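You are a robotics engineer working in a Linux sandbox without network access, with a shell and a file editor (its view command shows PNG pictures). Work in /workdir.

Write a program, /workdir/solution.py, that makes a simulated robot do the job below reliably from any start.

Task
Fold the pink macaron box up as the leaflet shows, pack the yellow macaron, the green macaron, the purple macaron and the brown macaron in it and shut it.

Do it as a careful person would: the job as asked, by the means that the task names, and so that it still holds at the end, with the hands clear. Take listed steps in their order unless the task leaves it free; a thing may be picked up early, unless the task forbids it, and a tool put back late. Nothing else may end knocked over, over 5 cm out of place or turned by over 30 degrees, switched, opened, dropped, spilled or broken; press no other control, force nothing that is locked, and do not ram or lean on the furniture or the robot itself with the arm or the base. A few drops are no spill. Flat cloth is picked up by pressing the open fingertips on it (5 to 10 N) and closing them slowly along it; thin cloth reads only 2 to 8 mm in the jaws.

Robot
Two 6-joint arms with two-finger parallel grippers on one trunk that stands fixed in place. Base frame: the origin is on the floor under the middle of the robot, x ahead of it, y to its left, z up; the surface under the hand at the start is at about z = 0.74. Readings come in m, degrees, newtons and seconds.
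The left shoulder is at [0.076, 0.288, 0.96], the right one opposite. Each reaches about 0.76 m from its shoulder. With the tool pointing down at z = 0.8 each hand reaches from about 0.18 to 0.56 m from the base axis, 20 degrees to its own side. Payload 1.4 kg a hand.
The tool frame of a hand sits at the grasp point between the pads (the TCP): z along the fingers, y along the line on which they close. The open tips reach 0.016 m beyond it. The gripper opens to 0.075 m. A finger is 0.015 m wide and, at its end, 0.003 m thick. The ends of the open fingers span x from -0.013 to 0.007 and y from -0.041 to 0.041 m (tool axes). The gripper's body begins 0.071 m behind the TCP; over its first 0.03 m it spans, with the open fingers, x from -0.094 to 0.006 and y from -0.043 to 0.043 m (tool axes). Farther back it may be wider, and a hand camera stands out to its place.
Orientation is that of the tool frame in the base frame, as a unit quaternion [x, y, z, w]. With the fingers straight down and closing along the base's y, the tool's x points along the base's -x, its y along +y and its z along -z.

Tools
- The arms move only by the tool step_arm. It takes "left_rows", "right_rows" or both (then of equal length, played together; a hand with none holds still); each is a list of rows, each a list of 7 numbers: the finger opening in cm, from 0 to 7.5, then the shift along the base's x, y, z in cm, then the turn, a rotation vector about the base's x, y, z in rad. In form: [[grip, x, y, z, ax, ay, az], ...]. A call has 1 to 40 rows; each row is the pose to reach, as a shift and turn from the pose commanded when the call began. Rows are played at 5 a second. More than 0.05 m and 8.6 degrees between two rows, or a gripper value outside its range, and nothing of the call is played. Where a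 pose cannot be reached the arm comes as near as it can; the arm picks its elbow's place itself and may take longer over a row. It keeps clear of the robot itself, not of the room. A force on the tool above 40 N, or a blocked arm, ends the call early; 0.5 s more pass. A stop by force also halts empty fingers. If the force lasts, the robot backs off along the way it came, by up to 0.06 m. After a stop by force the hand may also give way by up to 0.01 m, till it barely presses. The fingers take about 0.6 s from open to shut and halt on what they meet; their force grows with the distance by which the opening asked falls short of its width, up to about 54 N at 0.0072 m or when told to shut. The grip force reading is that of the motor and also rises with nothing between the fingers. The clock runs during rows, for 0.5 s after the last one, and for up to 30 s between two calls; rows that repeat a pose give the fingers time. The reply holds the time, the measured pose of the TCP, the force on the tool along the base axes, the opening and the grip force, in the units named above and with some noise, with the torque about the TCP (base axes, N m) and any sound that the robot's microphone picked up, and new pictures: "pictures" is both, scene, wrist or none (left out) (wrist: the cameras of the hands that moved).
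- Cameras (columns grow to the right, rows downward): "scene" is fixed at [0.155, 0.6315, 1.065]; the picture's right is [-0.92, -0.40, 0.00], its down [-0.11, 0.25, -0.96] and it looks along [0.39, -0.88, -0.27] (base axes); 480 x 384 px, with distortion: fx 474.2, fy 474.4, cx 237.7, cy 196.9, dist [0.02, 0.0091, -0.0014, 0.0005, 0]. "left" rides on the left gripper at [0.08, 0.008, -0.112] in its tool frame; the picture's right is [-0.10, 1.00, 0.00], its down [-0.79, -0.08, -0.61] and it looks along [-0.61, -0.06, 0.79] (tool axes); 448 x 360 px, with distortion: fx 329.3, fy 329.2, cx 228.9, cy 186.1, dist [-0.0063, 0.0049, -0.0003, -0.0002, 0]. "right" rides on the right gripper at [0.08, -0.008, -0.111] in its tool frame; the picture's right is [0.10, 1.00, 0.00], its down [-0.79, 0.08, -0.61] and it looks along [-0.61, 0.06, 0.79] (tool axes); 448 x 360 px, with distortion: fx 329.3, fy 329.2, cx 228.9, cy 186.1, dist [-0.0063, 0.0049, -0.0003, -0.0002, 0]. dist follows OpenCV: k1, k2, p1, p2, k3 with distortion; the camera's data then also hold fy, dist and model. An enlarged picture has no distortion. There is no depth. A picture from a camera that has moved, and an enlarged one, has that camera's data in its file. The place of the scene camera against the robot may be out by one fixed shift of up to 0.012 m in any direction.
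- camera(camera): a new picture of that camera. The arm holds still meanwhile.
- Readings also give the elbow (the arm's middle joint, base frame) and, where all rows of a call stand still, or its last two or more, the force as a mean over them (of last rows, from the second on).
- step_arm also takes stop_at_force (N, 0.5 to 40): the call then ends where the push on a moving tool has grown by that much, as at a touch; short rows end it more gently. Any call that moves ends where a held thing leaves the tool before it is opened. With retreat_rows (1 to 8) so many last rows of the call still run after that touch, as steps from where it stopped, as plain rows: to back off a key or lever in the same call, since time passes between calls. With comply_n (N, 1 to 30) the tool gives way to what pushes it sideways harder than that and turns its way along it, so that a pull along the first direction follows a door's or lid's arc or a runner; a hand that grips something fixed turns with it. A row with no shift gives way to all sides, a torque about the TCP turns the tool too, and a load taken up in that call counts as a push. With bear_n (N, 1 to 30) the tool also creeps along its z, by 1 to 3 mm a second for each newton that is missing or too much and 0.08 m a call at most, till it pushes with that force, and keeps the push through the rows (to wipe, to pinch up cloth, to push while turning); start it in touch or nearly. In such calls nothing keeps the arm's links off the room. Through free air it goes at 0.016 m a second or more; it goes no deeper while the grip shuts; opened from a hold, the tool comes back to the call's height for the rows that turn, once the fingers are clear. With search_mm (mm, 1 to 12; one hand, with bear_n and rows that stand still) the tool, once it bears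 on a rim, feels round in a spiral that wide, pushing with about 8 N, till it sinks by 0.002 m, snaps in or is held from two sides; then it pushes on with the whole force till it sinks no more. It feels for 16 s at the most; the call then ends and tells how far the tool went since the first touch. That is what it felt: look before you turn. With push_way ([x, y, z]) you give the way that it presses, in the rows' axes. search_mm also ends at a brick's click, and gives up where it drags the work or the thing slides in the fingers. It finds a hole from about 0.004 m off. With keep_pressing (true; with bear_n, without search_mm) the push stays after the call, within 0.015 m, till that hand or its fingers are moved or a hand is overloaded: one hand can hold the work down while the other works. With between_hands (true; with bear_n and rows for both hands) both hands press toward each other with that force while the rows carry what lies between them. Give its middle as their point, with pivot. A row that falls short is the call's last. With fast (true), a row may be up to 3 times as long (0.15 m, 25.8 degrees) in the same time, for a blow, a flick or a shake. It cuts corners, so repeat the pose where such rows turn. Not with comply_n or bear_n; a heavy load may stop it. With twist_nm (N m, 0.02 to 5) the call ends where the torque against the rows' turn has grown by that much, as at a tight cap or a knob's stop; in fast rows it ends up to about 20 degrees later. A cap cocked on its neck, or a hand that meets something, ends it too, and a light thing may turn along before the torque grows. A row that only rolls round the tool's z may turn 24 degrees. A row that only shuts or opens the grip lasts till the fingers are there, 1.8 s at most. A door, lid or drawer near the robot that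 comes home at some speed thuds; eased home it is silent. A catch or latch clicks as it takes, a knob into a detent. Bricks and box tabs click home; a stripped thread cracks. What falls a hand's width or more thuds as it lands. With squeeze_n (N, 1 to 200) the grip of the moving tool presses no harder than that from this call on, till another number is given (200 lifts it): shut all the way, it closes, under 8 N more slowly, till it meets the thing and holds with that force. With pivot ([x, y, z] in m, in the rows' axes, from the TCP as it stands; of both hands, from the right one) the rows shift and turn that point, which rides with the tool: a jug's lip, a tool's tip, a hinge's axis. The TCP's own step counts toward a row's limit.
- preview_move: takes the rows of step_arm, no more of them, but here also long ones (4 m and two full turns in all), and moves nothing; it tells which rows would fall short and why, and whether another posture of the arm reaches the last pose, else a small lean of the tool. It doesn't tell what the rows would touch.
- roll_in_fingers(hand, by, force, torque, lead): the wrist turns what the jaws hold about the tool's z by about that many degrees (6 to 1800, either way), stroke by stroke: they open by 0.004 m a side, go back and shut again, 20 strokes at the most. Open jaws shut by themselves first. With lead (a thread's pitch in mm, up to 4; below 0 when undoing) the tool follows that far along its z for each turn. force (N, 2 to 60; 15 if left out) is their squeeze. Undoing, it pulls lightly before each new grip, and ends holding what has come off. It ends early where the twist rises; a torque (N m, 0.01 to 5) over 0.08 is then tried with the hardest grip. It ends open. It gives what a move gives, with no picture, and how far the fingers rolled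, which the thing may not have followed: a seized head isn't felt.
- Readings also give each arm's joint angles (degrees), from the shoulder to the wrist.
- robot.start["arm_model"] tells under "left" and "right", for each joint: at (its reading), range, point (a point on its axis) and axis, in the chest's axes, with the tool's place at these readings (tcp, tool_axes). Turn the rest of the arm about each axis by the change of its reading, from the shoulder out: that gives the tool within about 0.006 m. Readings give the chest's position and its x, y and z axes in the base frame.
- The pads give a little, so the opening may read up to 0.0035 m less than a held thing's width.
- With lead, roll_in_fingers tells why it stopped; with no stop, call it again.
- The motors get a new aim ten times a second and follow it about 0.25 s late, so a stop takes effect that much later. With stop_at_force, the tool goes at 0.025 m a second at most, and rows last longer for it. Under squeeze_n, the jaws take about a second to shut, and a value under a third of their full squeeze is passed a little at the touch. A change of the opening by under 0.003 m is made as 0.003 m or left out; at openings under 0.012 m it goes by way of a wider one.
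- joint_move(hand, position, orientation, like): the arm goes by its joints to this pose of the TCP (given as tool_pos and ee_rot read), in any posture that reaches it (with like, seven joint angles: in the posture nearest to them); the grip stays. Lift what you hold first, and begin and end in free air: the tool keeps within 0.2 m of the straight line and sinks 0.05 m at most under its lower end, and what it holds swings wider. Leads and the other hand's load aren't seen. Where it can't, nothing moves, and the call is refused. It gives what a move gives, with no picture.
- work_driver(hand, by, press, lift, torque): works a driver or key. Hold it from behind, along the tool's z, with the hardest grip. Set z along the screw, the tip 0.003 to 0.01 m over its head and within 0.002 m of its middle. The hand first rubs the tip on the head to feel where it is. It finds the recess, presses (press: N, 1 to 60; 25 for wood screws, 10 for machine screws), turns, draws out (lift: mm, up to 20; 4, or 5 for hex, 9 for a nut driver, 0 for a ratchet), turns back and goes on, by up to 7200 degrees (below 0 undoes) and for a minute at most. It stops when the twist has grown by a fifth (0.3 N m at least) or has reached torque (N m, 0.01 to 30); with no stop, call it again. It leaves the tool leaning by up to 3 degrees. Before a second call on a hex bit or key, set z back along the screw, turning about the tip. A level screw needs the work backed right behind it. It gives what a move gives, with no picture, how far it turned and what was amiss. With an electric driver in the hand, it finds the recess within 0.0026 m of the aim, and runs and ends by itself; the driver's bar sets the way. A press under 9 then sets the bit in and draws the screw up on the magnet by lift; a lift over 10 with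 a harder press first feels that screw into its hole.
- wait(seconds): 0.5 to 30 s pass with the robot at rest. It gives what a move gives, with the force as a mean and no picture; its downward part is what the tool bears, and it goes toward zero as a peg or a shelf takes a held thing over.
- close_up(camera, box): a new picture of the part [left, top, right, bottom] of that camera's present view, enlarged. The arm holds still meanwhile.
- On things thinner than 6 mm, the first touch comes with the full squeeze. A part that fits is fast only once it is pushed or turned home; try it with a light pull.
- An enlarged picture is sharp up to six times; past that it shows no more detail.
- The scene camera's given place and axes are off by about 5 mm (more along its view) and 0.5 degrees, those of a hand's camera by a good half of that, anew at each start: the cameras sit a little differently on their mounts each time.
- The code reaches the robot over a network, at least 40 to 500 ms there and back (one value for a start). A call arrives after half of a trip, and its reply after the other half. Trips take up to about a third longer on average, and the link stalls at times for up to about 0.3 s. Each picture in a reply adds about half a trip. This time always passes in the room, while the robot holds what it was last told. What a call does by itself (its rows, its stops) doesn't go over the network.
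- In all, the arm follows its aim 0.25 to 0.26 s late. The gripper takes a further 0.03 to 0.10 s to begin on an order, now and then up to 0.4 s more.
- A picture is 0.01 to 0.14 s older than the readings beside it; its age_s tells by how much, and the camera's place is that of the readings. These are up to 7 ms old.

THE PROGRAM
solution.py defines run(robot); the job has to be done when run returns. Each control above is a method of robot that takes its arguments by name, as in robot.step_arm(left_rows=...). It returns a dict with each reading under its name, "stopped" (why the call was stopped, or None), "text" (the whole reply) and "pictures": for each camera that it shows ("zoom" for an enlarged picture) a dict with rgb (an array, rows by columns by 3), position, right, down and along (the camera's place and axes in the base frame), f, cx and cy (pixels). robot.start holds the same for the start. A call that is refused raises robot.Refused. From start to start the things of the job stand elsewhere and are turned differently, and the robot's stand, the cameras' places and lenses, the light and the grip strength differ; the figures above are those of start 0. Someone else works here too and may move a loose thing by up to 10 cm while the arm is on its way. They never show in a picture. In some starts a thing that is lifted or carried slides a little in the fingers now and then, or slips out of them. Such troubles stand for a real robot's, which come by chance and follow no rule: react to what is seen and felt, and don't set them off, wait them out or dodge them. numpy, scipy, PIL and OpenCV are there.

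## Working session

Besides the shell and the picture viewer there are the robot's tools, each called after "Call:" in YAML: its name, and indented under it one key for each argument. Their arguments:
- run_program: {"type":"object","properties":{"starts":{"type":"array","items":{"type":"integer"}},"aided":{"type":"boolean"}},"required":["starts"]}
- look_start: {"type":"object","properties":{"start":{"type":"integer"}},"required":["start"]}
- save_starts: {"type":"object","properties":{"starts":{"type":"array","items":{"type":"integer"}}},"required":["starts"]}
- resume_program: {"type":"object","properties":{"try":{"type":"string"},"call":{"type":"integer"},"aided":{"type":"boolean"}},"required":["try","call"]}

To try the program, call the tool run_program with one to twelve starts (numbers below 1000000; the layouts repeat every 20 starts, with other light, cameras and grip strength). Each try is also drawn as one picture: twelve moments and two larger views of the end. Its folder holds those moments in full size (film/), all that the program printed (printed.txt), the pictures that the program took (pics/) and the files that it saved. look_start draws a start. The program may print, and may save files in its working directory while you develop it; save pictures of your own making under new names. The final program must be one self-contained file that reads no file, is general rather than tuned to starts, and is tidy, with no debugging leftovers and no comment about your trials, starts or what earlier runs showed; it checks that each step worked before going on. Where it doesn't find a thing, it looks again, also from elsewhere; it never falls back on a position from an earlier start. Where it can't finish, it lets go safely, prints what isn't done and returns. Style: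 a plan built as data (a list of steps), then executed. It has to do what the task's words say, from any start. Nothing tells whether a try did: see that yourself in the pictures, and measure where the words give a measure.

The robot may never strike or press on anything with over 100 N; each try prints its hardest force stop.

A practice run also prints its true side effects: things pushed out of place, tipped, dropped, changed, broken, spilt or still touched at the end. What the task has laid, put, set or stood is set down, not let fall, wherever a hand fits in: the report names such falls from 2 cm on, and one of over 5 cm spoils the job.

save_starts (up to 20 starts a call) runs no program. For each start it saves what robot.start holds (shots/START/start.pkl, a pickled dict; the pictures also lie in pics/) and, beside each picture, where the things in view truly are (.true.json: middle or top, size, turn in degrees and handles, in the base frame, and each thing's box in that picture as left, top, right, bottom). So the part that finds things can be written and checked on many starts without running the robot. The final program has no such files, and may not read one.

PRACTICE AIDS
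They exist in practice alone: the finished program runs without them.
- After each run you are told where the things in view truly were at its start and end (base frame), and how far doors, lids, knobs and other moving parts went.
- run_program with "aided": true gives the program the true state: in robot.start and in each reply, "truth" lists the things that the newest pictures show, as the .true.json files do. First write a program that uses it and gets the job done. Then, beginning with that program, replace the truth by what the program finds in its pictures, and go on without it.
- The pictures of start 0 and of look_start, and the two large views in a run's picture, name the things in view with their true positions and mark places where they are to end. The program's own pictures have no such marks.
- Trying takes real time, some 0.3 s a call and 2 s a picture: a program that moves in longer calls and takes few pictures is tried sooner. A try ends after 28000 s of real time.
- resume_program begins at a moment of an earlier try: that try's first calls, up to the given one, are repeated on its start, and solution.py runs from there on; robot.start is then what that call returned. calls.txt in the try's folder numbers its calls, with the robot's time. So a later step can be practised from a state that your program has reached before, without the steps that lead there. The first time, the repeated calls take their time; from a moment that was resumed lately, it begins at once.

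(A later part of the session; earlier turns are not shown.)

Call:
run_program:
  starts: [42,45,46,47,50,51]
  aided: true

```text
start 42: the program ran to its end; ended at 1287 s after 729 calls; force stops 0; side effects: none; picture: runs/085_start42/film.png
truly, at the start (base frame, m): pink macaron box middle [0.332, -0.008, 0.741], turned -173.0 degrees; macaron middle [0.535, 0.101, 0.757], turned 91.0 degrees; pink macaron box inside top [0.332, -0.009, 0.743], turned -173.0 degrees; macaron middle [0.537, 0.021, 0.757], turned 131.0 degrees; macaron middle [0.538, -0.059, 0.757], turned 171.0 degrees; macaron middle [0.54, -0.139, 0.757], turned -149.0 degrees; pink macaron box back wall middle [0.343, -0.108, 0.741], turned to -0.0 degrees (shut 90.0, open 0.0); pink macaron box inner wall middle [0.314, 0.146, 0.741], turned to 0.0 degrees (shut 90.0, open 0.0); pink macaron box right back ear middle [0.249, -0.118, 0.741], turned to 0.0 degrees (shut 90.0, open 0.0); pink macaron box wall top middle [0.317, 0.12, 0.741], turned to -0.0 degrees (shut 90.0, open 0.0); pink macaron box left front ear middle [0.415, 0.105, 0.741], turned to -0.0 degrees (shut 90.0, open 0.0); pink macaron box front wall middle [0.32, 0.092, 0.741], turned to -0.0 degrees (shut 90.0, open 0.0); pink macaron box right side middle [0.237, -0.019, 0.741], turned to -0.0 degrees (shut 90.0, open 0.0); pink macaron box lid middle [0.355, -0.203, 0.741], turned to 0.0 degrees (shut 90.0, open 0.0); pink macaron box right lid wing middle [0.27, -0.216, 0.741], turned to 0.0 degrees (shut 90.0, open 0.0); pink macaron box left back ear middle [0.438, -0.096, 0.741], turned to 0.0 degrees (shut 90.0, open 0.0)
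truly, at the end (base frame, m): pink macaron box middle [0.265, -0.117, 0.741], turned -161.0 degrees; macaron middle [0.303, -0.131, 0.754], turned 112.0 degrees; pink macaron box inside top [0.266, -0.118, 0.743], turned -161.0 degrees; macaron middle [0.369, -0.061, 0.751], turned 133.0 degrees; macaron middle [0.538, -0.059, 0.757], turned 171.0 degrees; macaron middle [0.54, -0.139, 0.757], turned -149.0 degrees; pink macaron box right back ear middle [0.247, -0.201, 0.766], turned to 88.5 degrees (shut 90.0, open 0.0); pink macaron box left back ear middle [0.331, -0.172, 0.765], turned to 88.7 degrees (shut 90.0, open 0.0); pink macaron box right side middle [0.198, -0.14, 0.766], turned to 89.6 degrees (shut 90.0, open 0.0); pink macaron box back wall middle [0.297, -0.209, 0.754], turned to 31.6 degrees (shut 90.0, open 0.0); pink macaron box left side middle [0.333, -0.094, 0.766], turned to 90.0 degrees (shut 90.0, open 0.0); pink macaron box wall top middle [0.242, -0.047, 0.789], turned to 90.9 degrees (shut 90.0, open 0.0); pink macaron box inner wall middle [0.243, -0.051, 0.766], turned to 88.2 degrees (shut 90.0, open 0.0); pink macaron box right lid wing middle [0.259, -0.301, 0.821], turned to 95.1 degrees (shut 90.0, open 0.0); pink macaron box lid middle [0.323, -0.286, 0.803], turned to -0.6 degrees (shut 90.0, open 0.0); pink macaron box left lid wing middle [0.383, -0.259, 0.821], turned to 95.0 degrees (shut 90.0, open 0.0)
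truly, parts that move: pink macaron box back wall turns from 90 (shut) to 0 (open) degrees: -0 at the start, -1.3 to 90.5 on the way, 31.6 at the end; pink macaron box inner wall turns from 90 (shut) to 0 (open) degrees: 0 at the start, -4.7 to 111.1 on the way, 88.2 at the end; pink macaron box right back ear turns from 90 (shut) to 0 (open) degrees: 0 at the start, -78.2 to 166.5 on the way, 88.5 at the end; pink macaron box wall top turns from 90 (shut) to 0 (open) degrees: -0 at the start, -0 to 110.1 on the way, 90.9 at the end; pink macaron box left front ear turns from 90 (shut) to 0 (open) degrees: -0 at the start, -77.4 to 164.5 on the way, 89.6 at the end; pink macaron box front wall turns from 90 (shut) to 0 (open) degrees: -0 at the start, -0.1 to 90.5 on the way, 89.4 at the end; pink macaron box right side turns from 90 (shut) to 0 (open) degrees: -0 at the start, -0 to 161 on the way, 89.6 at the end; pink macaron box lid turns from 90 (shut) to 0 (open) degrees: 0 at the start, -1.9 to 9.4 on the way, -0.6 at the end
pack the green macaron: the green macaron was not seen
pack the green macaron: the box was not seen
pack the green macaron: the green macaron was not seen
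pack the green macaron: the box was not seen
pack the green macaron: the box was not seen
pack the green macaron: the green macaron was not seen
pack the green macaron: the box was not seen
pack the green macaron: the green macaron was not seen
FAILED 22 pack the green macaron
7x2 22x5 | x=265 y=-117 yaw=19 bac=32 inn=88 nbe=88 rid=91 ffe~90 fro~89 nea=90 nw=95 fbe=89 nfe~90 fla~66 far=90 fw=95

start 45: the program ran to its end; ended at 1137 s after 617 calls; force stops 0; side effects: none; picture: runs/085_start45/film.png
truly, at the start (base frame, m): pink macaron box middle [0.318, 0.009, 0.741], turned -174.0 degrees; macaron middle [0.544, 0.131, 0.757], turned 87.0 degrees; pink macaron box inside top [0.318, 0.007, 0.743], turned -174.0 degrees; macaron middle [0.539, 0.052, 0.757], turned 127.0 degrees; macaron middle [0.535, -0.028, 0.757], turned 167.0 degrees; macaron middle [0.53, -0.108, 0.757], turned -153.0 degrees; pink macaron box back wall middle [0.327, -0.092, 0.741], turned to -0.0 degrees (shut 90.0, open 0.0); pink macaron box inner wall middle [0.303, 0.163, 0.741], turned to 0.0 degrees (shut 90.0, open 0.0); pink macaron box wall top middle [0.305, 0.136, 0.741], turned to -0.0 degrees (shut 90.0, open 0.0); pink macaron box right back ear middle [0.232, -0.1, 0.741], turned to 0.0 degrees (shut 90.0, open 0.0); pink macaron box left front ear middle [0.403, 0.12, 0.741], turned to -0.0 degrees (shut 90.0, open 0.0); pink macaron box front wall middle [0.308, 0.109, 0.741], turned to -0.0 degrees (shut 90.0, open 0.0); pink macaron box lid middle [0.336, -0.187, 0.741], turned to 0.0 degrees (shut 90.0, open 0.0); pink macaron box right lid wing middle [0.252, -0.198, 0.741], turned to 0.0 degrees (shut 90.0, open 0.0); pink macaron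 box left back ear middle [0.422, -0.082, 0.741], turned to 0.0 degrees (shut 90.0, open 0.0); pink macaron box right side middle [0.222, -0.001, 0.741], turned to -0.0 degrees (shut 90.0, open 0.0)
truly, at the end (base frame, m): pink macaron box middle [0.333, 0.072, 0.741], turned 179.0 degrees; pink macaron box inside top [0.333, 0.071, 0.743], turned 179.0 degrees; pink macaron box wall top middle [0.335, 0.146, 0.79], turned to 89.4 degrees (shut 90.0, open 0.0); pink macaron box front wall middle [0.335, 0.149, 0.766], turned to 89.4 degrees (shut 90.0, open 0.0); pink macaron box right front ear middle [0.292, 0.146, 0.766], turned to 89.6 degrees (shut 90.0, open 0.0); pink macaron box inner wall middle [0.335, 0.142, 0.766], turned to 89.8 degrees (shut 90.0, open 0.0); pink macaron box lid flap middle [0.334, 0.137, 0.763], turned to 84.6 degrees (shut 90.0, open 0.0); pink macaron box lid middle [0.333, 0.065, 0.786], turned to 95.1 degrees (shut 90.0, open 0.0); pink macaron box right side middle [0.262, 0.073, 0.766], turned to 89.7 degrees (shut 90.0, open 0.0); pink macaron box right lid wing middle [0.268, 0.068, 0.768], turned to 94.8 degrees (shut 90.0, open 0.0); pink macaron box left lid wing middle [0.398, 0.066, 0.768], turned to 95.6 degrees (shut 90.0, open 0.0); pink macaron box left side middle [0.405, 0.071, 0.766], turned to 90.0 degrees (shut 90.0, open 0.0); pink macaron box back wall middle [0.332, -0.005, 0.766], turned to 87.6 degrees (shut 90.0, open 0.0); pink macaron box right back ear middle [0.287, 0.0, 0.766], turned to 89.4 degrees (shut 90.0, open 0.0); beaded ring middle [0.33, 0.395, 0.745], turned -90.0 degrees; ribbed ring middle [0.425, 0.395, 0.747], turned -90.0 degrees
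truly, parts that move: pink macaron box back wall turns from 90 (shut) to 0 (open) degrees: -0 at the start, -1.3 to 90.6 on the way, 87.6 at the end; pink macaron box inner wall turns from 90 (shut) to 0 (open) degrees: 0 at the start, -3.2 to 110.9 on the way, 89.8 at the end; pink macaron box wall top turns from 90 (shut) to 0 (open) degrees: -0 at the start, -0 to 97.9 on the way, 89.4 at the end; pink macaron box right back ear turns from 90 (shut) to 0 (open) degrees: 0 at the start, -77.8 to 167.6 on the way, 89.4 at the end; pink macaron box left front ear turns from 90 (shut) to 0 (open) degrees: -0 at the start, -78.6 to 167.6 on the way, 89.6 at the end; pink macaron box front wall turns from 90 (shut) to 0 (open) degrees: -0 at the start, -0 to 90.5 on the way, 89.4 at the end; pink macaron box lid turns from 90 (shut) to 0 (open) degrees: 0 at the start, -3.7 to 95.1 on the way, 95.1 at the end; pink macaron box right lid wing turns from 90 (shut) to 0 (open) degrees: 0 at the start, 0 to 172 on the way, 94.8 at the end
 | x=333 y=72 yaw=-1 bac~34 inn=90 rid=89 nbe~88 ffe=90 fro=89 lid=95 nw=95 fbe~90 nea=90 nfe=90 fla=85 fw=96 far~90

start 46: the program ran to its end; ended at 1413 s after 755 calls; force stops 0; side effects: none; picture: runs/085_start46/film.png
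truly, at the start (base frame, m): pink macaron box middle [0.337, -0.035, 0.741], turned 162.0 degrees; macaron middle [0.545, 0.12, 0.757], turned 90.0 degrees; pink macaron box inside top [0.336, -0.037, 0.743], turned 162.0 degrees; macaron middle [0.545, 0.04, 0.757], turned 130.0 degrees; macaron middle [0.545, -0.04, 0.757], turned 170.0 degrees; macaron middle [0.545, -0.12, 0.757], turned -150.0 degrees; pink macaron box back wall middle [0.306, -0.131, 0.741], turned to -0.0 degrees (shut 90.0, open 0.0); pink macaron box right back ear middle [0.215, -0.102, 0.741], turned to 0.0 degrees (shut 90.0, open 0.0); pink macaron box left back ear middle [0.397, -0.159, 0.741], turned to 0.0 degrees (shut 90.0, open 0.0); pink macaron box lid middle [0.277, -0.222, 0.741], turned to -0.0 degrees (shut 90.0, open 0.0); pink macaron box right front ear middle [0.277, 0.092, 0.741], turned to -0.0 degrees (shut 90.0, open 0.0); pink macaron box right side middle [0.246, -0.006, 0.741], turned to -0.0 degrees (shut 90.0, open 0.0); pink macaron box left side middle [0.428, -0.064, 0.741], turned to -0.0 degrees (shut 90.0, open 0.0); pink macaron box left lid wing middle [0.358, -0.251, 0.741], turned to 0.0 degrees (shut 90.0, open 0.0); pink macaron box front wall middle [0.367, 0.061, 0.741], turned to -0.0 degrees (shut 90.0, open 0.0); pink macaron box wall top middle [0.375, 0.087, 0.741], turned to -0.0 degrees (shut 90.0, open 0.0)
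truly, at the end (base frame, m): pink macaron box middle [0.343, -0.068, 0.741], turned 179.0 degrees; macaron middle [0.366, -0.097, 0.754], turned 88.0 degrees; pink macaron box inside top [0.343, -0.069, 0.743], turned 179.0 degrees; macaron middle [0.368, -0.04, 0.754], turned 129.0 degrees; macaron middle [0.545, -0.04, 0.757], turned 170.0 degrees; macaron middle [0.545, -0.12, 0.757], turned -150.0 degrees; pink macaron box lid flap middle [0.339, -0.296, 0.871], turned to 66.6 degrees (shut 90.0, open 0.0); pink macaron box wall top middle [0.344, 0.006, 0.79], turned to 90.2 degrees (shut 90.0, open 0.0); pink macaron box front wall middle [0.344, 0.009, 0.766], turned to 89.4 degrees (shut 90.0, open 0.0); pink macaron box inner wall middle [0.344, 0.002, 0.766], turned to 89.0 degrees (shut 90.0, open 0.0); pink macaron box left front ear middle [0.387, 0.005, 0.766], turned to 89.6 degrees (shut 90.0, open 0.0); pink macaron box right lid wing middle [0.275, -0.233, 0.827], turned to 95.7 degrees (shut 90.0, open 0.0); pink macaron box lid middle [0.34, -0.242, 0.811], turned to -0.1 degrees (shut 90.0, open 0.0); pink macaron box left lid wing middle [0.405, -0.235, 0.827], turned to 96.8 degrees (shut 90.0, open 0.0); pink macaron box left side middle [0.415, -0.069, 0.766], turned to 89.5 degrees (shut 90.0, open 0.0); pink macaron box right side middle [0.271, -0.066, 0.766], turned to 89.7 degrees (shut 90.0, open 0.0)
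truly, parts that move: pink macaron box back wall turns from 90 (shut) to 0 (open) degrees: -0 at the start, -1.4 to 90.5 on the way, 35.3 at the end; pink macaron box right back ear turns from 90 (shut) to 0 (open) degrees: 0 at the start, -76.4 to 167.7 on the way, 89.3 at the end; pink macaron box left back ear turns from 90 (shut) to 0 (open) degrees: 0 at the start, -47 to 165.9 on the way, 86.8 at the end; pink macaron box lid turns from 90 (shut) to 0 (open) degrees: -0 at the start, -1.8 to 7.4 on the way, -0.1 at the end; pink macaron box right front ear turns from 90 (shut) to 0 (open) degrees: -0 at the start, -76.5 to 162.7 on the way, 89.6 at the end; pink macaron box right side turns from 90 (shut) to 0 (open) degrees: -0 at the start, -0 to 160.5 on the way, 89.7 at the end; pink macaron box left side turns from 90 (shut) to 0 (open) degrees: -0 at the start, -0 to 151.8 on the way, 89.5 at the end; pink macaron box left lid wing turns from 90 (shut) to 0 (open) degrees: 0 at the start, -0.5 to 172 on the way, 96.8 at the end
pack the green macaron: the box was not seen
pack the green macaron: the box was not seen
pack the green macaron: the box was not seen
pack the green macaron: the box was not seen
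pack the green macaron: the box was not seen
pack the green macaron: the box was not seen
pack the green macaron: the box was not seen
pack the green macaron: the box was not seen
pack the green macaron: the box was not seen
pack the green macaron: the box was not seen
pack the green macaron: the box was not seen
pack the green macaron: the box was not seen
FAILED 22 pack the green macaron
2x4 22x5 | x=343 y=-68 yaw=-1 bac=35 nbe=89 fbe=87 nfe~90 nea=90 far=90 fw=97 fro~89 rid=90 inn=89 fla~67 nw=96 ffe~90

start 47: the program ran to its end; ended at 1492 s after 794 calls; force stops 0; side effects: none; picture: runs/085_start47/film.png
truly, at the start (base frame, m): pink macaron box middle [0.323, 0.026, 0.741], turned -178.0 degrees; macaron middle [0.492, 0.042, 0.757], turned 86.0 degrees; pink macaron box inside top [0.323, 0.024, 0.743], turned -178.0 degrees; macaron middle [0.487, -0.038, 0.757], turned 126.0 degrees; macaron middle [0.481, -0.118, 0.757], turned 166.0 degrees; macaron middle [0.475, -0.198, 0.757], turned -154.0 degrees; pink macaron box lid middle [0.329, -0.17, 0.741], turned to 0.0 degrees (shut 90.0, open 0.0); pink macaron box front wall middle [0.32, 0.127, 0.741], turned to -0.0 degrees (shut 90.0, open 0.0); pink macaron box left lid wing middle [0.414, -0.171, 0.741], turned to 0.0 degrees (shut 90.0, open 0.0); pink macaron box wall top middle [0.319, 0.154, 0.741], turned to -0.0 degrees (shut 90.0, open 0.0); pink macaron box lid flap middle [0.331, -0.261, 0.741], turned to 0.0 degrees (shut 90.0, open 0.0); pink macaron box inner wall middle [0.318, 0.181, 0.741], turned to 0.0 degrees (shut 90.0, open 0.0); pink macaron box left front ear middle [0.415, 0.131, 0.741], turned to -0.0 degrees (shut 90.0, open 0.0); pink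 macaron box left side middle [0.418, 0.029, 0.741], turned to -0.0 degrees (shut 90.0, open 0.0); pink macaron box right front ear middle [0.224, 0.126, 0.741], turned to -0.0 degrees (shut 90.0, open 0.0); pink macaron box right lid wing middle [0.243, -0.176, 0.741], turned to 0.0 degrees (shut 90.0, open 0.0)
truly, at the end (base frame, m): pink macaron box middle [0.331, 0.068, 0.741], turned -180.0 degrees; pink macaron box inside top [0.331, 0.066, 0.743], turned -180.0 degrees; pink macaron box wall top middle [0.331, 0.141, 0.79], turned to 89.0 degrees (shut 90.0, open 0.0); pink macaron box front wall middle [0.331, 0.145, 0.766], turned to 89.4 degrees (shut 90.0, open 0.0); pink macaron box right front ear middle [0.288, 0.141, 0.765], turned to 89.6 degrees (shut 90.0, open 0.0); pink macaron box inner wall middle [0.331, 0.137, 0.766], turned to 90.2 degrees (shut 90.0, open 0.0); pink macaron box lid flap middle [0.331, 0.133, 0.764], turned to 84.8 degrees (shut 90.0, open 0.0); pink macaron box lid middle [0.331, 0.061, 0.786], turned to 94.9 degrees (shut 90.0, open 0.0); pink macaron box right side middle [0.259, 0.068, 0.766], turned to 90.2 degrees (shut 90.0, open 0.0); pink macaron box right lid wing middle [0.265, 0.063, 0.768], turned to 94.8 degrees (shut 90.0, open 0.0); beaded ring middle [0.28, 0.295, 0.745], turned -90.0 degrees; ribbed ring middle [0.375, 0.295, 0.747], turned -90.0 degrees; pink macaron box left lid wing middle [0.396, 0.063, 0.768], turned to 95.6 degrees (shut 90.0, open 0.0); pink macaron box left side middle [0.402, 0.068, 0.766], turned to 90.1 degrees (shut 90.0, open 0.0); pink macaron box back wall middle [0.331, -0.01, 0.766], turned to 87.6 degrees (shut 90.0, open 0.0); pink macaron box right back ear middle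 [0.286, -0.006, 0.765], turned to 89.4 degrees (shut 90.0, open 0.0)
truly, parts that move: pink macaron box lid turns from 90 (shut) to 0 (open) degrees: 0 at the start, -1.8 to 95 on the way, 94.9 at the end; pink macaron box front wall turns from 90 (shut) to 0 (open) degrees: -0 at the start, -0.1 to 90.5 on the way, 89.4 at the end; pink macaron box left lid wing turns from 90 (shut) to 0 (open) degrees: 0 at the start, -0.1 to 172 on the way, 95.6 at the end; pink macaron box wall top turns from 90 (shut) to 0 (open) degrees: -0 at the start, -0 to 114.4 on the way, 89 at the end; pink macaron box lid flap turns from 90 (shut) to 0 (open) degrees: 0 at the start, -12.9 to 129.9 on the way, 84.8 at the end; pink macaron box inner wall turns from 90 (shut) to 0 (open) degrees: 0 at the start, -4.8 to 111.3 on the way, 90.2 at the end; pink macaron box left front ear turns from 90 (shut) to 0 (open) degrees: -0 at the start, -77.1 to 166.6 on the way, 89.6 at the end; pink macaron box left side turns from 90 (shut) to 0 (open) degrees: -0 at the start, -0 to 160.6 on the way, 90.1 at the end
11x2 | x=331 y=68 lid=95 fro=89 fw~96 rid=89 fla=85 inn=90 ffe=90 far~90 nfe=90 nw=95 nea=90 bac~35 nbe~88 fbe~90

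start 50: the program ran to its end; ended at 1288 s after 650 calls; force stops 0; side effects: none; picture: runs/085_start50/film.png
truly, at the start (base frame, m): pink macaron box middle [0.357, -0.044, 0.741], turned 167.0 degrees; macaron middle [0.544, 0.15, 0.757], turned 89.0 degrees; pink macaron box inside top [0.356, -0.046, 0.743], turned 167.0 degrees; macaron middle [0.543, 0.071, 0.757], turned 129.0 degrees; macaron middle [0.542, -0.009, 0.757], turned 169.0 degrees; macaron middle [0.54, -0.089, 0.757], turned -151.0 degrees; pink macaron box back wall middle [0.335, -0.143, 0.741], turned to -0.0 degrees (shut 90.0, open 0.0); pink macaron box right front ear middle [0.286, 0.076, 0.741], turned to -0.0 degrees (shut 90.0, open 0.0); pink macaron box lid middle [0.314, -0.236, 0.741], turned to -0.0 degrees (shut 90.0, open 0.0); pink macaron box left back ear middle [0.428, -0.163, 0.741], turned to 0.0 degrees (shut 90.0, open 0.0); pink macaron box inner wall middle [0.391, 0.107, 0.741], turned to 0.0 degrees (shut 90.0, open 0.0); pink macaron box wall top middle [0.385, 0.081, 0.741], turned to -0.0 degrees (shut 90.0, open 0.0); pink macaron box left lid wing middle [0.396, -0.258, 0.741], turned to 0.0 degrees (shut 90.0, open 0.0); pink macaron box front wall middle [0.379, 0.054, 0.741], turned to -0.0 degrees (shut 90.0, open 0.0); pink macaron box right back ear middle [0.242, -0.121, 0.741], turned to 0.0 degrees (shut 90.0, open 0.0); pink macaron box right lid wing middle [0.23, -0.22, 0.741], turned to 0.0 degrees (shut 90.0, open 0.0)
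truly, at the end (base frame, m): pink macaron box middle [0.343, 0.076, 0.741], turned -179.0 degrees; pink macaron box inside top [0.343, 0.074, 0.743], turned -179.0 degrees; pink macaron box wall top middle [0.342, 0.149, 0.79], turned to 88.9 degrees (shut 90.0, open 0.0); pink macaron box front wall middle [0.342, 0.152, 0.766], turned to 89.4 degrees (shut 90.0, open 0.0); pink macaron box inner wall middle [0.342, 0.145, 0.766], turned to 90.2 degrees (shut 90.0, open 0.0); pink macaron box lid flap middle [0.342, 0.141, 0.763], turned to 84.6 degrees (shut 90.0, open 0.0); pink macaron box lid middle [0.343, 0.069, 0.786], turned to 95.0 degrees (shut 90.0, open 0.0); pink macaron box right side middle [0.272, 0.075, 0.766], turned to 90.3 degrees (shut 90.0, open 0.0); pink macaron box right lid wing middle [0.278, 0.07, 0.768], turned to 95.5 degrees (shut 90.0, open 0.0); pink macaron box left lid wing middle [0.408, 0.072, 0.768], turned to 97.2 degrees (shut 90.0, open 0.0); pink macaron box left side middle [0.415, 0.077, 0.766], turned to 89.7 degrees (shut 90.0, open 0.0); pink macaron box back wall middle [0.344, -0.002, 0.766], turned to 87.6 degrees (shut 90.0, open 0.0); pink macaron box right back ear middle [0.3, 0.002, 0.765], turned to 89.4 degrees (shut 90.0, open 0.0); beaded ring middle [0.33, 0.395, 0.745], turned -90.0 degrees; ribbed ring middle [0.425, 0.395, 0.747], turned -90.0 degrees; roller handle middle [0.52, 0.395, 0.767], turned -90.0 degrees
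truly, parts that move: pink macaron box back wall turns from 90 (shut) to 0 (open) degrees: -0 at the start, -1.4 to 90.5 on the way, 87.6 at the end; pink macaron box right front ear turns from 90 (shut) to 0 (open) degrees: -0 at the start, -77.5 to 164.5 on the way, 89.6 at the end; pink macaron box lid turns from 90 (shut) to 0 (open) degrees: -0 at the start, -1.7 to 95.1 on the way, 95 at the end; pink macaron box left back ear turns from 90 (shut) to 0 (open) degrees: 0 at the start, -76 to 166.9 on the way, 89.4 at the end; pink macaron box inner wall turns from 90 (shut) to 0 (open) degrees: 0 at the start, -3.4 to 110.7 on the way, 90.2 at the end; pink macaron box wall top turns from 90 (shut) to 0 (open) degrees: -0 at the start, -0 to 102.4 on the way, 88.9 at the end; pink macaron box left lid wing turns from 90 (shut) to 0 (open) degrees: 0 at the start, -0.2 to 172 on the way, 97.2 at the end; pink macaron box front wall turns from 90 (shut) to 0 (open) degrees: -0 at the start, -0.1 to 90.5 on the way, 89.4 at the end
pack the purple macaron: the box was not seen
pack the brown macaron: the box was not seen
2x2 | x=343 y=76 yaw=1 bac~35 nfe=90 lid=95 fbe~87 inn=90 rid=89 fw=97 fro=89 nbe~88 nw=96 fla=85 nea=90 ffe=90 far~90

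start 51: the program ran to its end; ended at 1787 s after 773 calls; force stops 0; side effects: none; picture: runs/085_start51/film.png
truly, at the start (base frame, m): pink macaron box middle [0.261, -0.013, 0.741], turned -173.0 degrees; macaron middle [0.489, 0.117, 0.757], turned 91.0 degrees; pink macaron box inside top [0.261, -0.014, 0.743], turned -173.0 degrees; macaron middle [0.491, 0.037, 0.757], turned 131.0 degrees; macaron middle [0.492, -0.043, 0.757], turned 171.0 degrees; macaron middle [0.493, -0.123, 0.757], turned -149.0 degrees; pink macaron box left front ear middle [0.344, 0.1, 0.741], turned to -0.0 degrees (shut 90.0, open 0.0); pink macaron box front wall middle [0.249, 0.087, 0.741], turned to -0.0 degrees (shut 90.0, open 0.0); pink macaron box wall top middle [0.246, 0.114, 0.741], turned to -0.0 degrees (shut 90.0, open 0.0); pink macaron box inner wall middle [0.243, 0.141, 0.741], turned to 0.0 degrees (shut 90.0, open 0.0); pink macaron box left side middle [0.356, -0.002, 0.741], turned to -0.0 degrees (shut 90.0, open 0.0); pink macaron box back wall middle [0.273, -0.113, 0.741], turned to -0.0 degrees (shut 90.0, open 0.0); pink macaron box left back ear middle [0.368, -0.101, 0.741], turned to 0.0 degrees (shut 90.0, open 0.0); pink macaron box lid middle [0.284, -0.208, 0.741], turned to 0.0 degrees (shut 90.0, open 0.0); pink macaron box left lid wing middle [0.369, -0.201, 0.741], turned to 0.0 degrees (shut 90.0, open 0.0); long plate middle [0.491, -0.003, 0.743], turned -89.0 degrees
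truly, at the end (base frame, m): pink macaron box middle [0.343, 0.068, 0.741], turned 180.0 degrees; pink macaron box inside top [0.343, 0.066, 0.743], turned 180.0 degrees; pink macaron box wall top middle [0.343, 0.141, 0.79], turned to 89.1 degrees (shut 90.0, open 0.0); pink macaron box front wall middle [0.343, 0.144, 0.766], turned to 89.4 degrees (shut 90.0, open 0.0); pink macaron box inner wall middle [0.343, 0.137, 0.766], turned to 90.1 degrees (shut 90.0, open 0.0); pink macaron box right front ear middle [0.301, 0.141, 0.765], turned to 89.6 degrees (shut 90.0, open 0.0); pink macaron box lid flap middle [0.343, 0.133, 0.764], turned to 84.8 degrees (shut 90.0, open 0.0); pink macaron box lid middle [0.343, 0.061, 0.786], turned to 94.8 degrees (shut 90.0, open 0.0); pink macaron box right lid wing middle [0.278, 0.063, 0.768], turned to 98.6 degrees (shut 90.0, open 0.0); pink macaron box right side middle [0.271, 0.068, 0.766], turned to 90.3 degrees (shut 90.0, open 0.0); pink macaron box left lid wing middle [0.407, 0.063, 0.768], turned to 98.6 degrees (shut 90.0, open 0.0); pink macaron box left side middle [0.414, 0.067, 0.766], turned to 90.1 degrees (shut 90.0, open 0.0); pink macaron box back wall middle [0.342, -0.01, 0.766], turned to 87.6 degrees (shut 90.0, open 0.0); pink macaron box right back ear middle [0.298, -0.006, 0.765], turned to 89.4 degrees (shut 90.0, open 0.0); ribbed ring middle [0.375, 0.395, 0.747], turned -90.0 degrees; long plate middle [0.493, -0.003, 0.743], turned -89.0 degrees
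truly, parts that move: pink macaron box left front ear turns from 90 (shut) to 0 (open) degrees: -0 at the start, -78.6 to 165.1 on the way, 89.6 at the end; pink macaron box front wall turns from 90 (shut) to 0 (open) degrees: -0 at the start, -0.1 to 90.5 on the way, 89.4 at the end; pink macaron box wall top turns from 90 (shut) to 0 (open) degrees: -0 at the start, -0 to 106.5 on the way, 89.1 at the end; pink macaron box inner wall turns from 90 (shut) to 0 (open) degrees: 0 at the start, -4.2 to 110.6 on the way, 90.1 at the end; pink macaron box left side turns from 90 (shut) to 0 (open) degrees: -0 at the start, -0 to 161 on the way, 90.1 at the end; pink macaron box back wall turns from 90 (shut) to 0 (open) degrees: -0 at the start, -1.4 to 90.6 on the way, 87.6 at the end; pink macaron box left back ear turns from 90 (shut) to 0 (open) degrees: 0 at the start, -78.5 to 168.2 on the way, 89.4 at the end; pink macaron box lid turns from 90 (shut) to 0 (open) degrees: 0 at the start, -1.6 to 94.8 on the way, 94.8 at the end
fold the far side up: a pose was out of reach
1x2 7x2 11x2 | x=343 y=68 ffe=90 fro=89 rid=89 inn=90 far~90 bac~36 fbe~91 lid=95 fw=99 fla=85 nw=99 nea=90 nfe=90 nbe~92
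```

```bash
cd /workdir; wc -l src/*; cat src/g_pack.py; cat src/y_plan.py
```

```text
  362 src/a_core.py
  313 src/b_vision.py
   86 src/c_calibration.py
  241 src/d_job.py
  245 src/e_tray.py
  187 src/f_lid.py
  114 src/g_pack.py
   56 src/x_looks.py
   99 src/y_plan.py
 1703 total


# ---------------------------------------------------------------- the macarons

SLOTS = [vec(u, v, 3) for u in (27, -27) for v in (-30, 26)]
PEEK = (-5, 40, 130, 0, 10, 8)


def in_box(job, place):
    origin, axes = box_frame(job.box)
    return (place - origin) @ axes


def look_inside(job):
    """Notes which macarons lie in the box, and where."""
    job.park_away(job.hands.other(job.packer))
    job.park(job.packer, PEEK)
    view, = job.observe([job.packer])
    job.packed = {}
    for colour in MACARONS:
        for _, place in find_macarons(view, colour, 3):
            if abs(in_box(job, place)[:2]).max() < 55:
                job.packed.setdefault(colour, in_box(job, place))


def seek_macaron(job, colour):
    """Looks for a macaron from both sides."""
    views = []
    for arm in job.arms:
        job.park_away(job.hands.other(arm))
        for yaw in (-15, 20):
            job.park_away(arm, (job.plate - 130, 150, 220, yaw, -10, 20))
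            views.append(job.hands.look(arm))
    place = row_of_macarons(views).get(colour)
    if place is None:
        raise Trouble(f'the {colour} macaron was not seen')
    job.macarons[colour] = place


def hover_over(job, arm, colour, axes):
    """Brings the open fingers just over a macaron, looking again on the way; gives its place."""
    place = job.macarons[colour]
    job.move(arm, (vec(*place[:2], 110) - 40 * X, axes, 70), step=40)
    for height in (70, 36, 36, 36):
        job.move(arm, (place - height * axes[:, 2] + 6.5 * Z,), hold=2)
        found = [seen for _, seen in find_macarons(job.hands.look(arm), colour) if np.linalg.norm(seen - place) < 130]
        if not found:
            break
        moved, place = np.linalg.norm(found[0] - place), found[0]
        if height == 36 and moved < 5:
            return place
        if moved > 15:
            job.rise(arm, 70)
    del job.macarons[colour]
    raise Trouble(f'the {colour} macaron is not where it was')


def leaning_for(arm, place):
    """The hand leans back the more, the farther it reaches."""
    return np.interp(np.linalg.norm((place - arm.chain.points[0])[:2]), [460, 600], [19, 36])


def pick_macaron(job, colour):
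    """Takes a macaron gently by its rim."""
    if colour not in job.macarons:
        seek_macaron(job, colour)
    place = job.macarons[colour]
    if job.carrying or in_box(job, place)[1] < -75:
        job.park_away(job.right)
        take_box(job)
        carry_box(job, min(min(place[1] for place in job.macarons.values()) + 50, 60))
        release_box(job)
    arm = job.packer = job.left if place[1] + job.box['y'] > -20 else job.right
    look_inside(job)
    if colour in job.packed:
        return
    job.use(WORLD)
    place = hover_over(job, arm, colour, lean(0, -leaning_for(arm, place)))
    job.steer(arm, place + 30 * Z)
    job.steer(arm, place + 6.5 * Z)
    job.move(arm, (None, None, 0), hold=8, squeeze_n=3)
    del job.macarons[colour]
    if not 38 < arm.width < 52:
        raise Trouble(f'the {colour} macaron is not in the fingers')
    job.loaded, job.taken_from = arm, place
    job.move(arm, (vec(*place[:2], 62),), step=12, hold=0)
    job.believe()


def set_down(job, place, leaning):
    """Stands the macaron on this place and lifts the open hand off it."""
    arm = job.loaded
    job.move(arm, (vec(*place[:2], 62), lean(0, -leaning)), step=20)
    job.steer(arm, place + 40 * Z)
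    job.steer(arm, place + 8.5 * Z)
    job.move(arm, (None, None, 54), hold=3)
    job.loaded = None
    job.move(arm, (vec(*place[:2], 60),), step=10)
    job.move(arm, (None, None, 75), squeeze_n=200)


def pack_macaron(job, colour):
    """Sets a macaron down in the freest corner of the box."""
    if not job.loaded:
        pick_macaron(job, colour)
    if job.loaded:
        slot = max(SLOTS, key=lambda slot: min([50] + [np.linalg.norm(slot - other) for other in job.packed.values()]) // 10)
        set_down(job, slot, max(leaning_for(job.loaded, job.taken_from) - 14, 16))


def put_back(job):
    if job.loaded:
        job.use(WORLD)
        set_down(job, job.taken_from, leaning_for(job.loaded, job.taken_from))


# ---------------------------------------------------------------- the plan

# A step is done once, then looked at, and done again while its check fails.
Step = namedtuple('Step', 'name act look check tries needed', defaults=[3, lambda job: True])


def stands(creases, low, high=180):
    """A check that these creases together are folded so far."""
    return lambda job: low <= job.angle(*creases) <= high


def latched(job):
    return 'click' in job.hands.heard and 255 < job.angle(*FRONT) < 285


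def shut(job):
    return job.angle('back') > 82 and job.angle('back', 'lid') > 175


def tray_steps():
    for side in SIDES:
        yield Step(f'fold the {side} side up', partial(fold_side, side=side),
                   partial(look_along, hand='right', scans=[side_choices(side)]), stands([side], 85), 7)
    for side, end in (('near', 'back'), ('far', 'back'), ('far', 'front'), ('near', 'front')):
        ear = f'{side} {end} ear'
        yield Step(f'fold the {ear} in', partial(fold_ear, side=side, end=end),
                   partial(look_along, hand='left' if end == 'front' else 'right', scans=[grid({ear: (-40, 110)})]),
                   stands([ear], 65), 4)
    look_at_strip = partial(look_at_front, scans=[STRIP_CHOICES])
    yield Step('raise the front wall', raise_front, look_at_strip, stands(FRONT, 35), 6)
    yield Step('crease the top of the front wall', crease_ridge, look_at_strip, stands(['ridge', 'inner'], 42))
    for side in SIDES:
        yield Step(f'set the {side} side upright', partial(square_side, side=side),
                   partial(look_along, hand='left', scans=[grid({side: (75, 95)})]), stands([side], 84), 3, stands([side], 0, 87))
    look_at_wall = partial(look_at_front, scans=[FRONT_CHOICES])
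    yield Step('roll the inner wall into its slots', roll_front, look_at_wall, latched, 5)
    yield Step('seat the front wall', seat_front, look_at_wall, stands(FRONT, 255, 285), 1)


def lid_steps():
    look_at_back = partial(look_at_raised_lid, scans=[LID_CHOICES])
    yield Step('raise the back wall', raise_back, look_at_back, stands(['back'], 26), 4)
    for side in SIDES:
        wing = f'{side} wing'
        yield Step(f'bend the {wing} of the lid', partial(bend_wing, side=side),
                   partial(look_at_raised_lid, scans=[grid({wing: (0, 90)})]), stands([wing], 50), 4)
    yield Step('bend the tuck flap', bend_flap,
               partial(look_at_raised_lid, scans=[LID_CHOICES, grid(dict(flap=(0, 90)))]), stands(['flap'], 55), 4)
    for side in SIDES:
        wing = f'{side} wing'
        yield Step(f'crease the {wing}', partial(press_wing, side=side),
                   partial(look_at_flat_lid, scans=[PINNED_CHOICES, grid({wing: (0, 110)})]), stands([wing], 88), 4)
    yield Step('let the lid go', unpin_lid, partial(look_from_both_sides, pose=BEHIND, scans=[LID_CHOICES]),
               stands(FRONT, 255, 285), 2)
    yield Step('raise the back wall again', raise_back, look_at_back, stands(['back'], 26), 4)


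def build_plan():
    plan = [Step('find the blank and the macarons', survey, lambda job: None, lambda job: bool(job.box)),
            *tray_steps(), *lid_steps()]
    plan += [Step(f'pack the {colour} macaron', partial(pack_macaron, colour=colour), look_inside,
                  lambda job, colour=colour: colour in job.packed, 5) for colour in MACARONS]
    plan += [Step('shut the lid', shut_lid, partial(look_from_both_sides, pose=ASIDE, scans=[SHUT_CHOICES]), shut)]
    return plan


def attempt(job, name, action):
    """Says whether an action went through; after a trouble, the hands are drawn back."""
    try:
        action(job)
        return True
    except Trouble as trouble:
        print(f'{name}: {trouble}')
        withdraw(job)
        return False


def perform(job, step):
    """Tries a step till its check holds; says whether it does."""
    if not step.needed(job):
        return True
    for _ in range(step.tries):
        attempt(job, step.name, step.act)
        if any(attempt(job, step.name, step.look) for _ in range(2)) and step.check(job):
            return True
    return False


def run(robot):
    job, plan = Job(robot), build_plan()
    for number, step in enumerate(plan):
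        if not perform(job, step):
            attempt(job, 'put the macaron back', put_back)
            withdraw(job)
            print('Not done: ' + '; '.join(step.name for step in plan[number:]))
            return
    print('The box is folded, packed and shut.')
```

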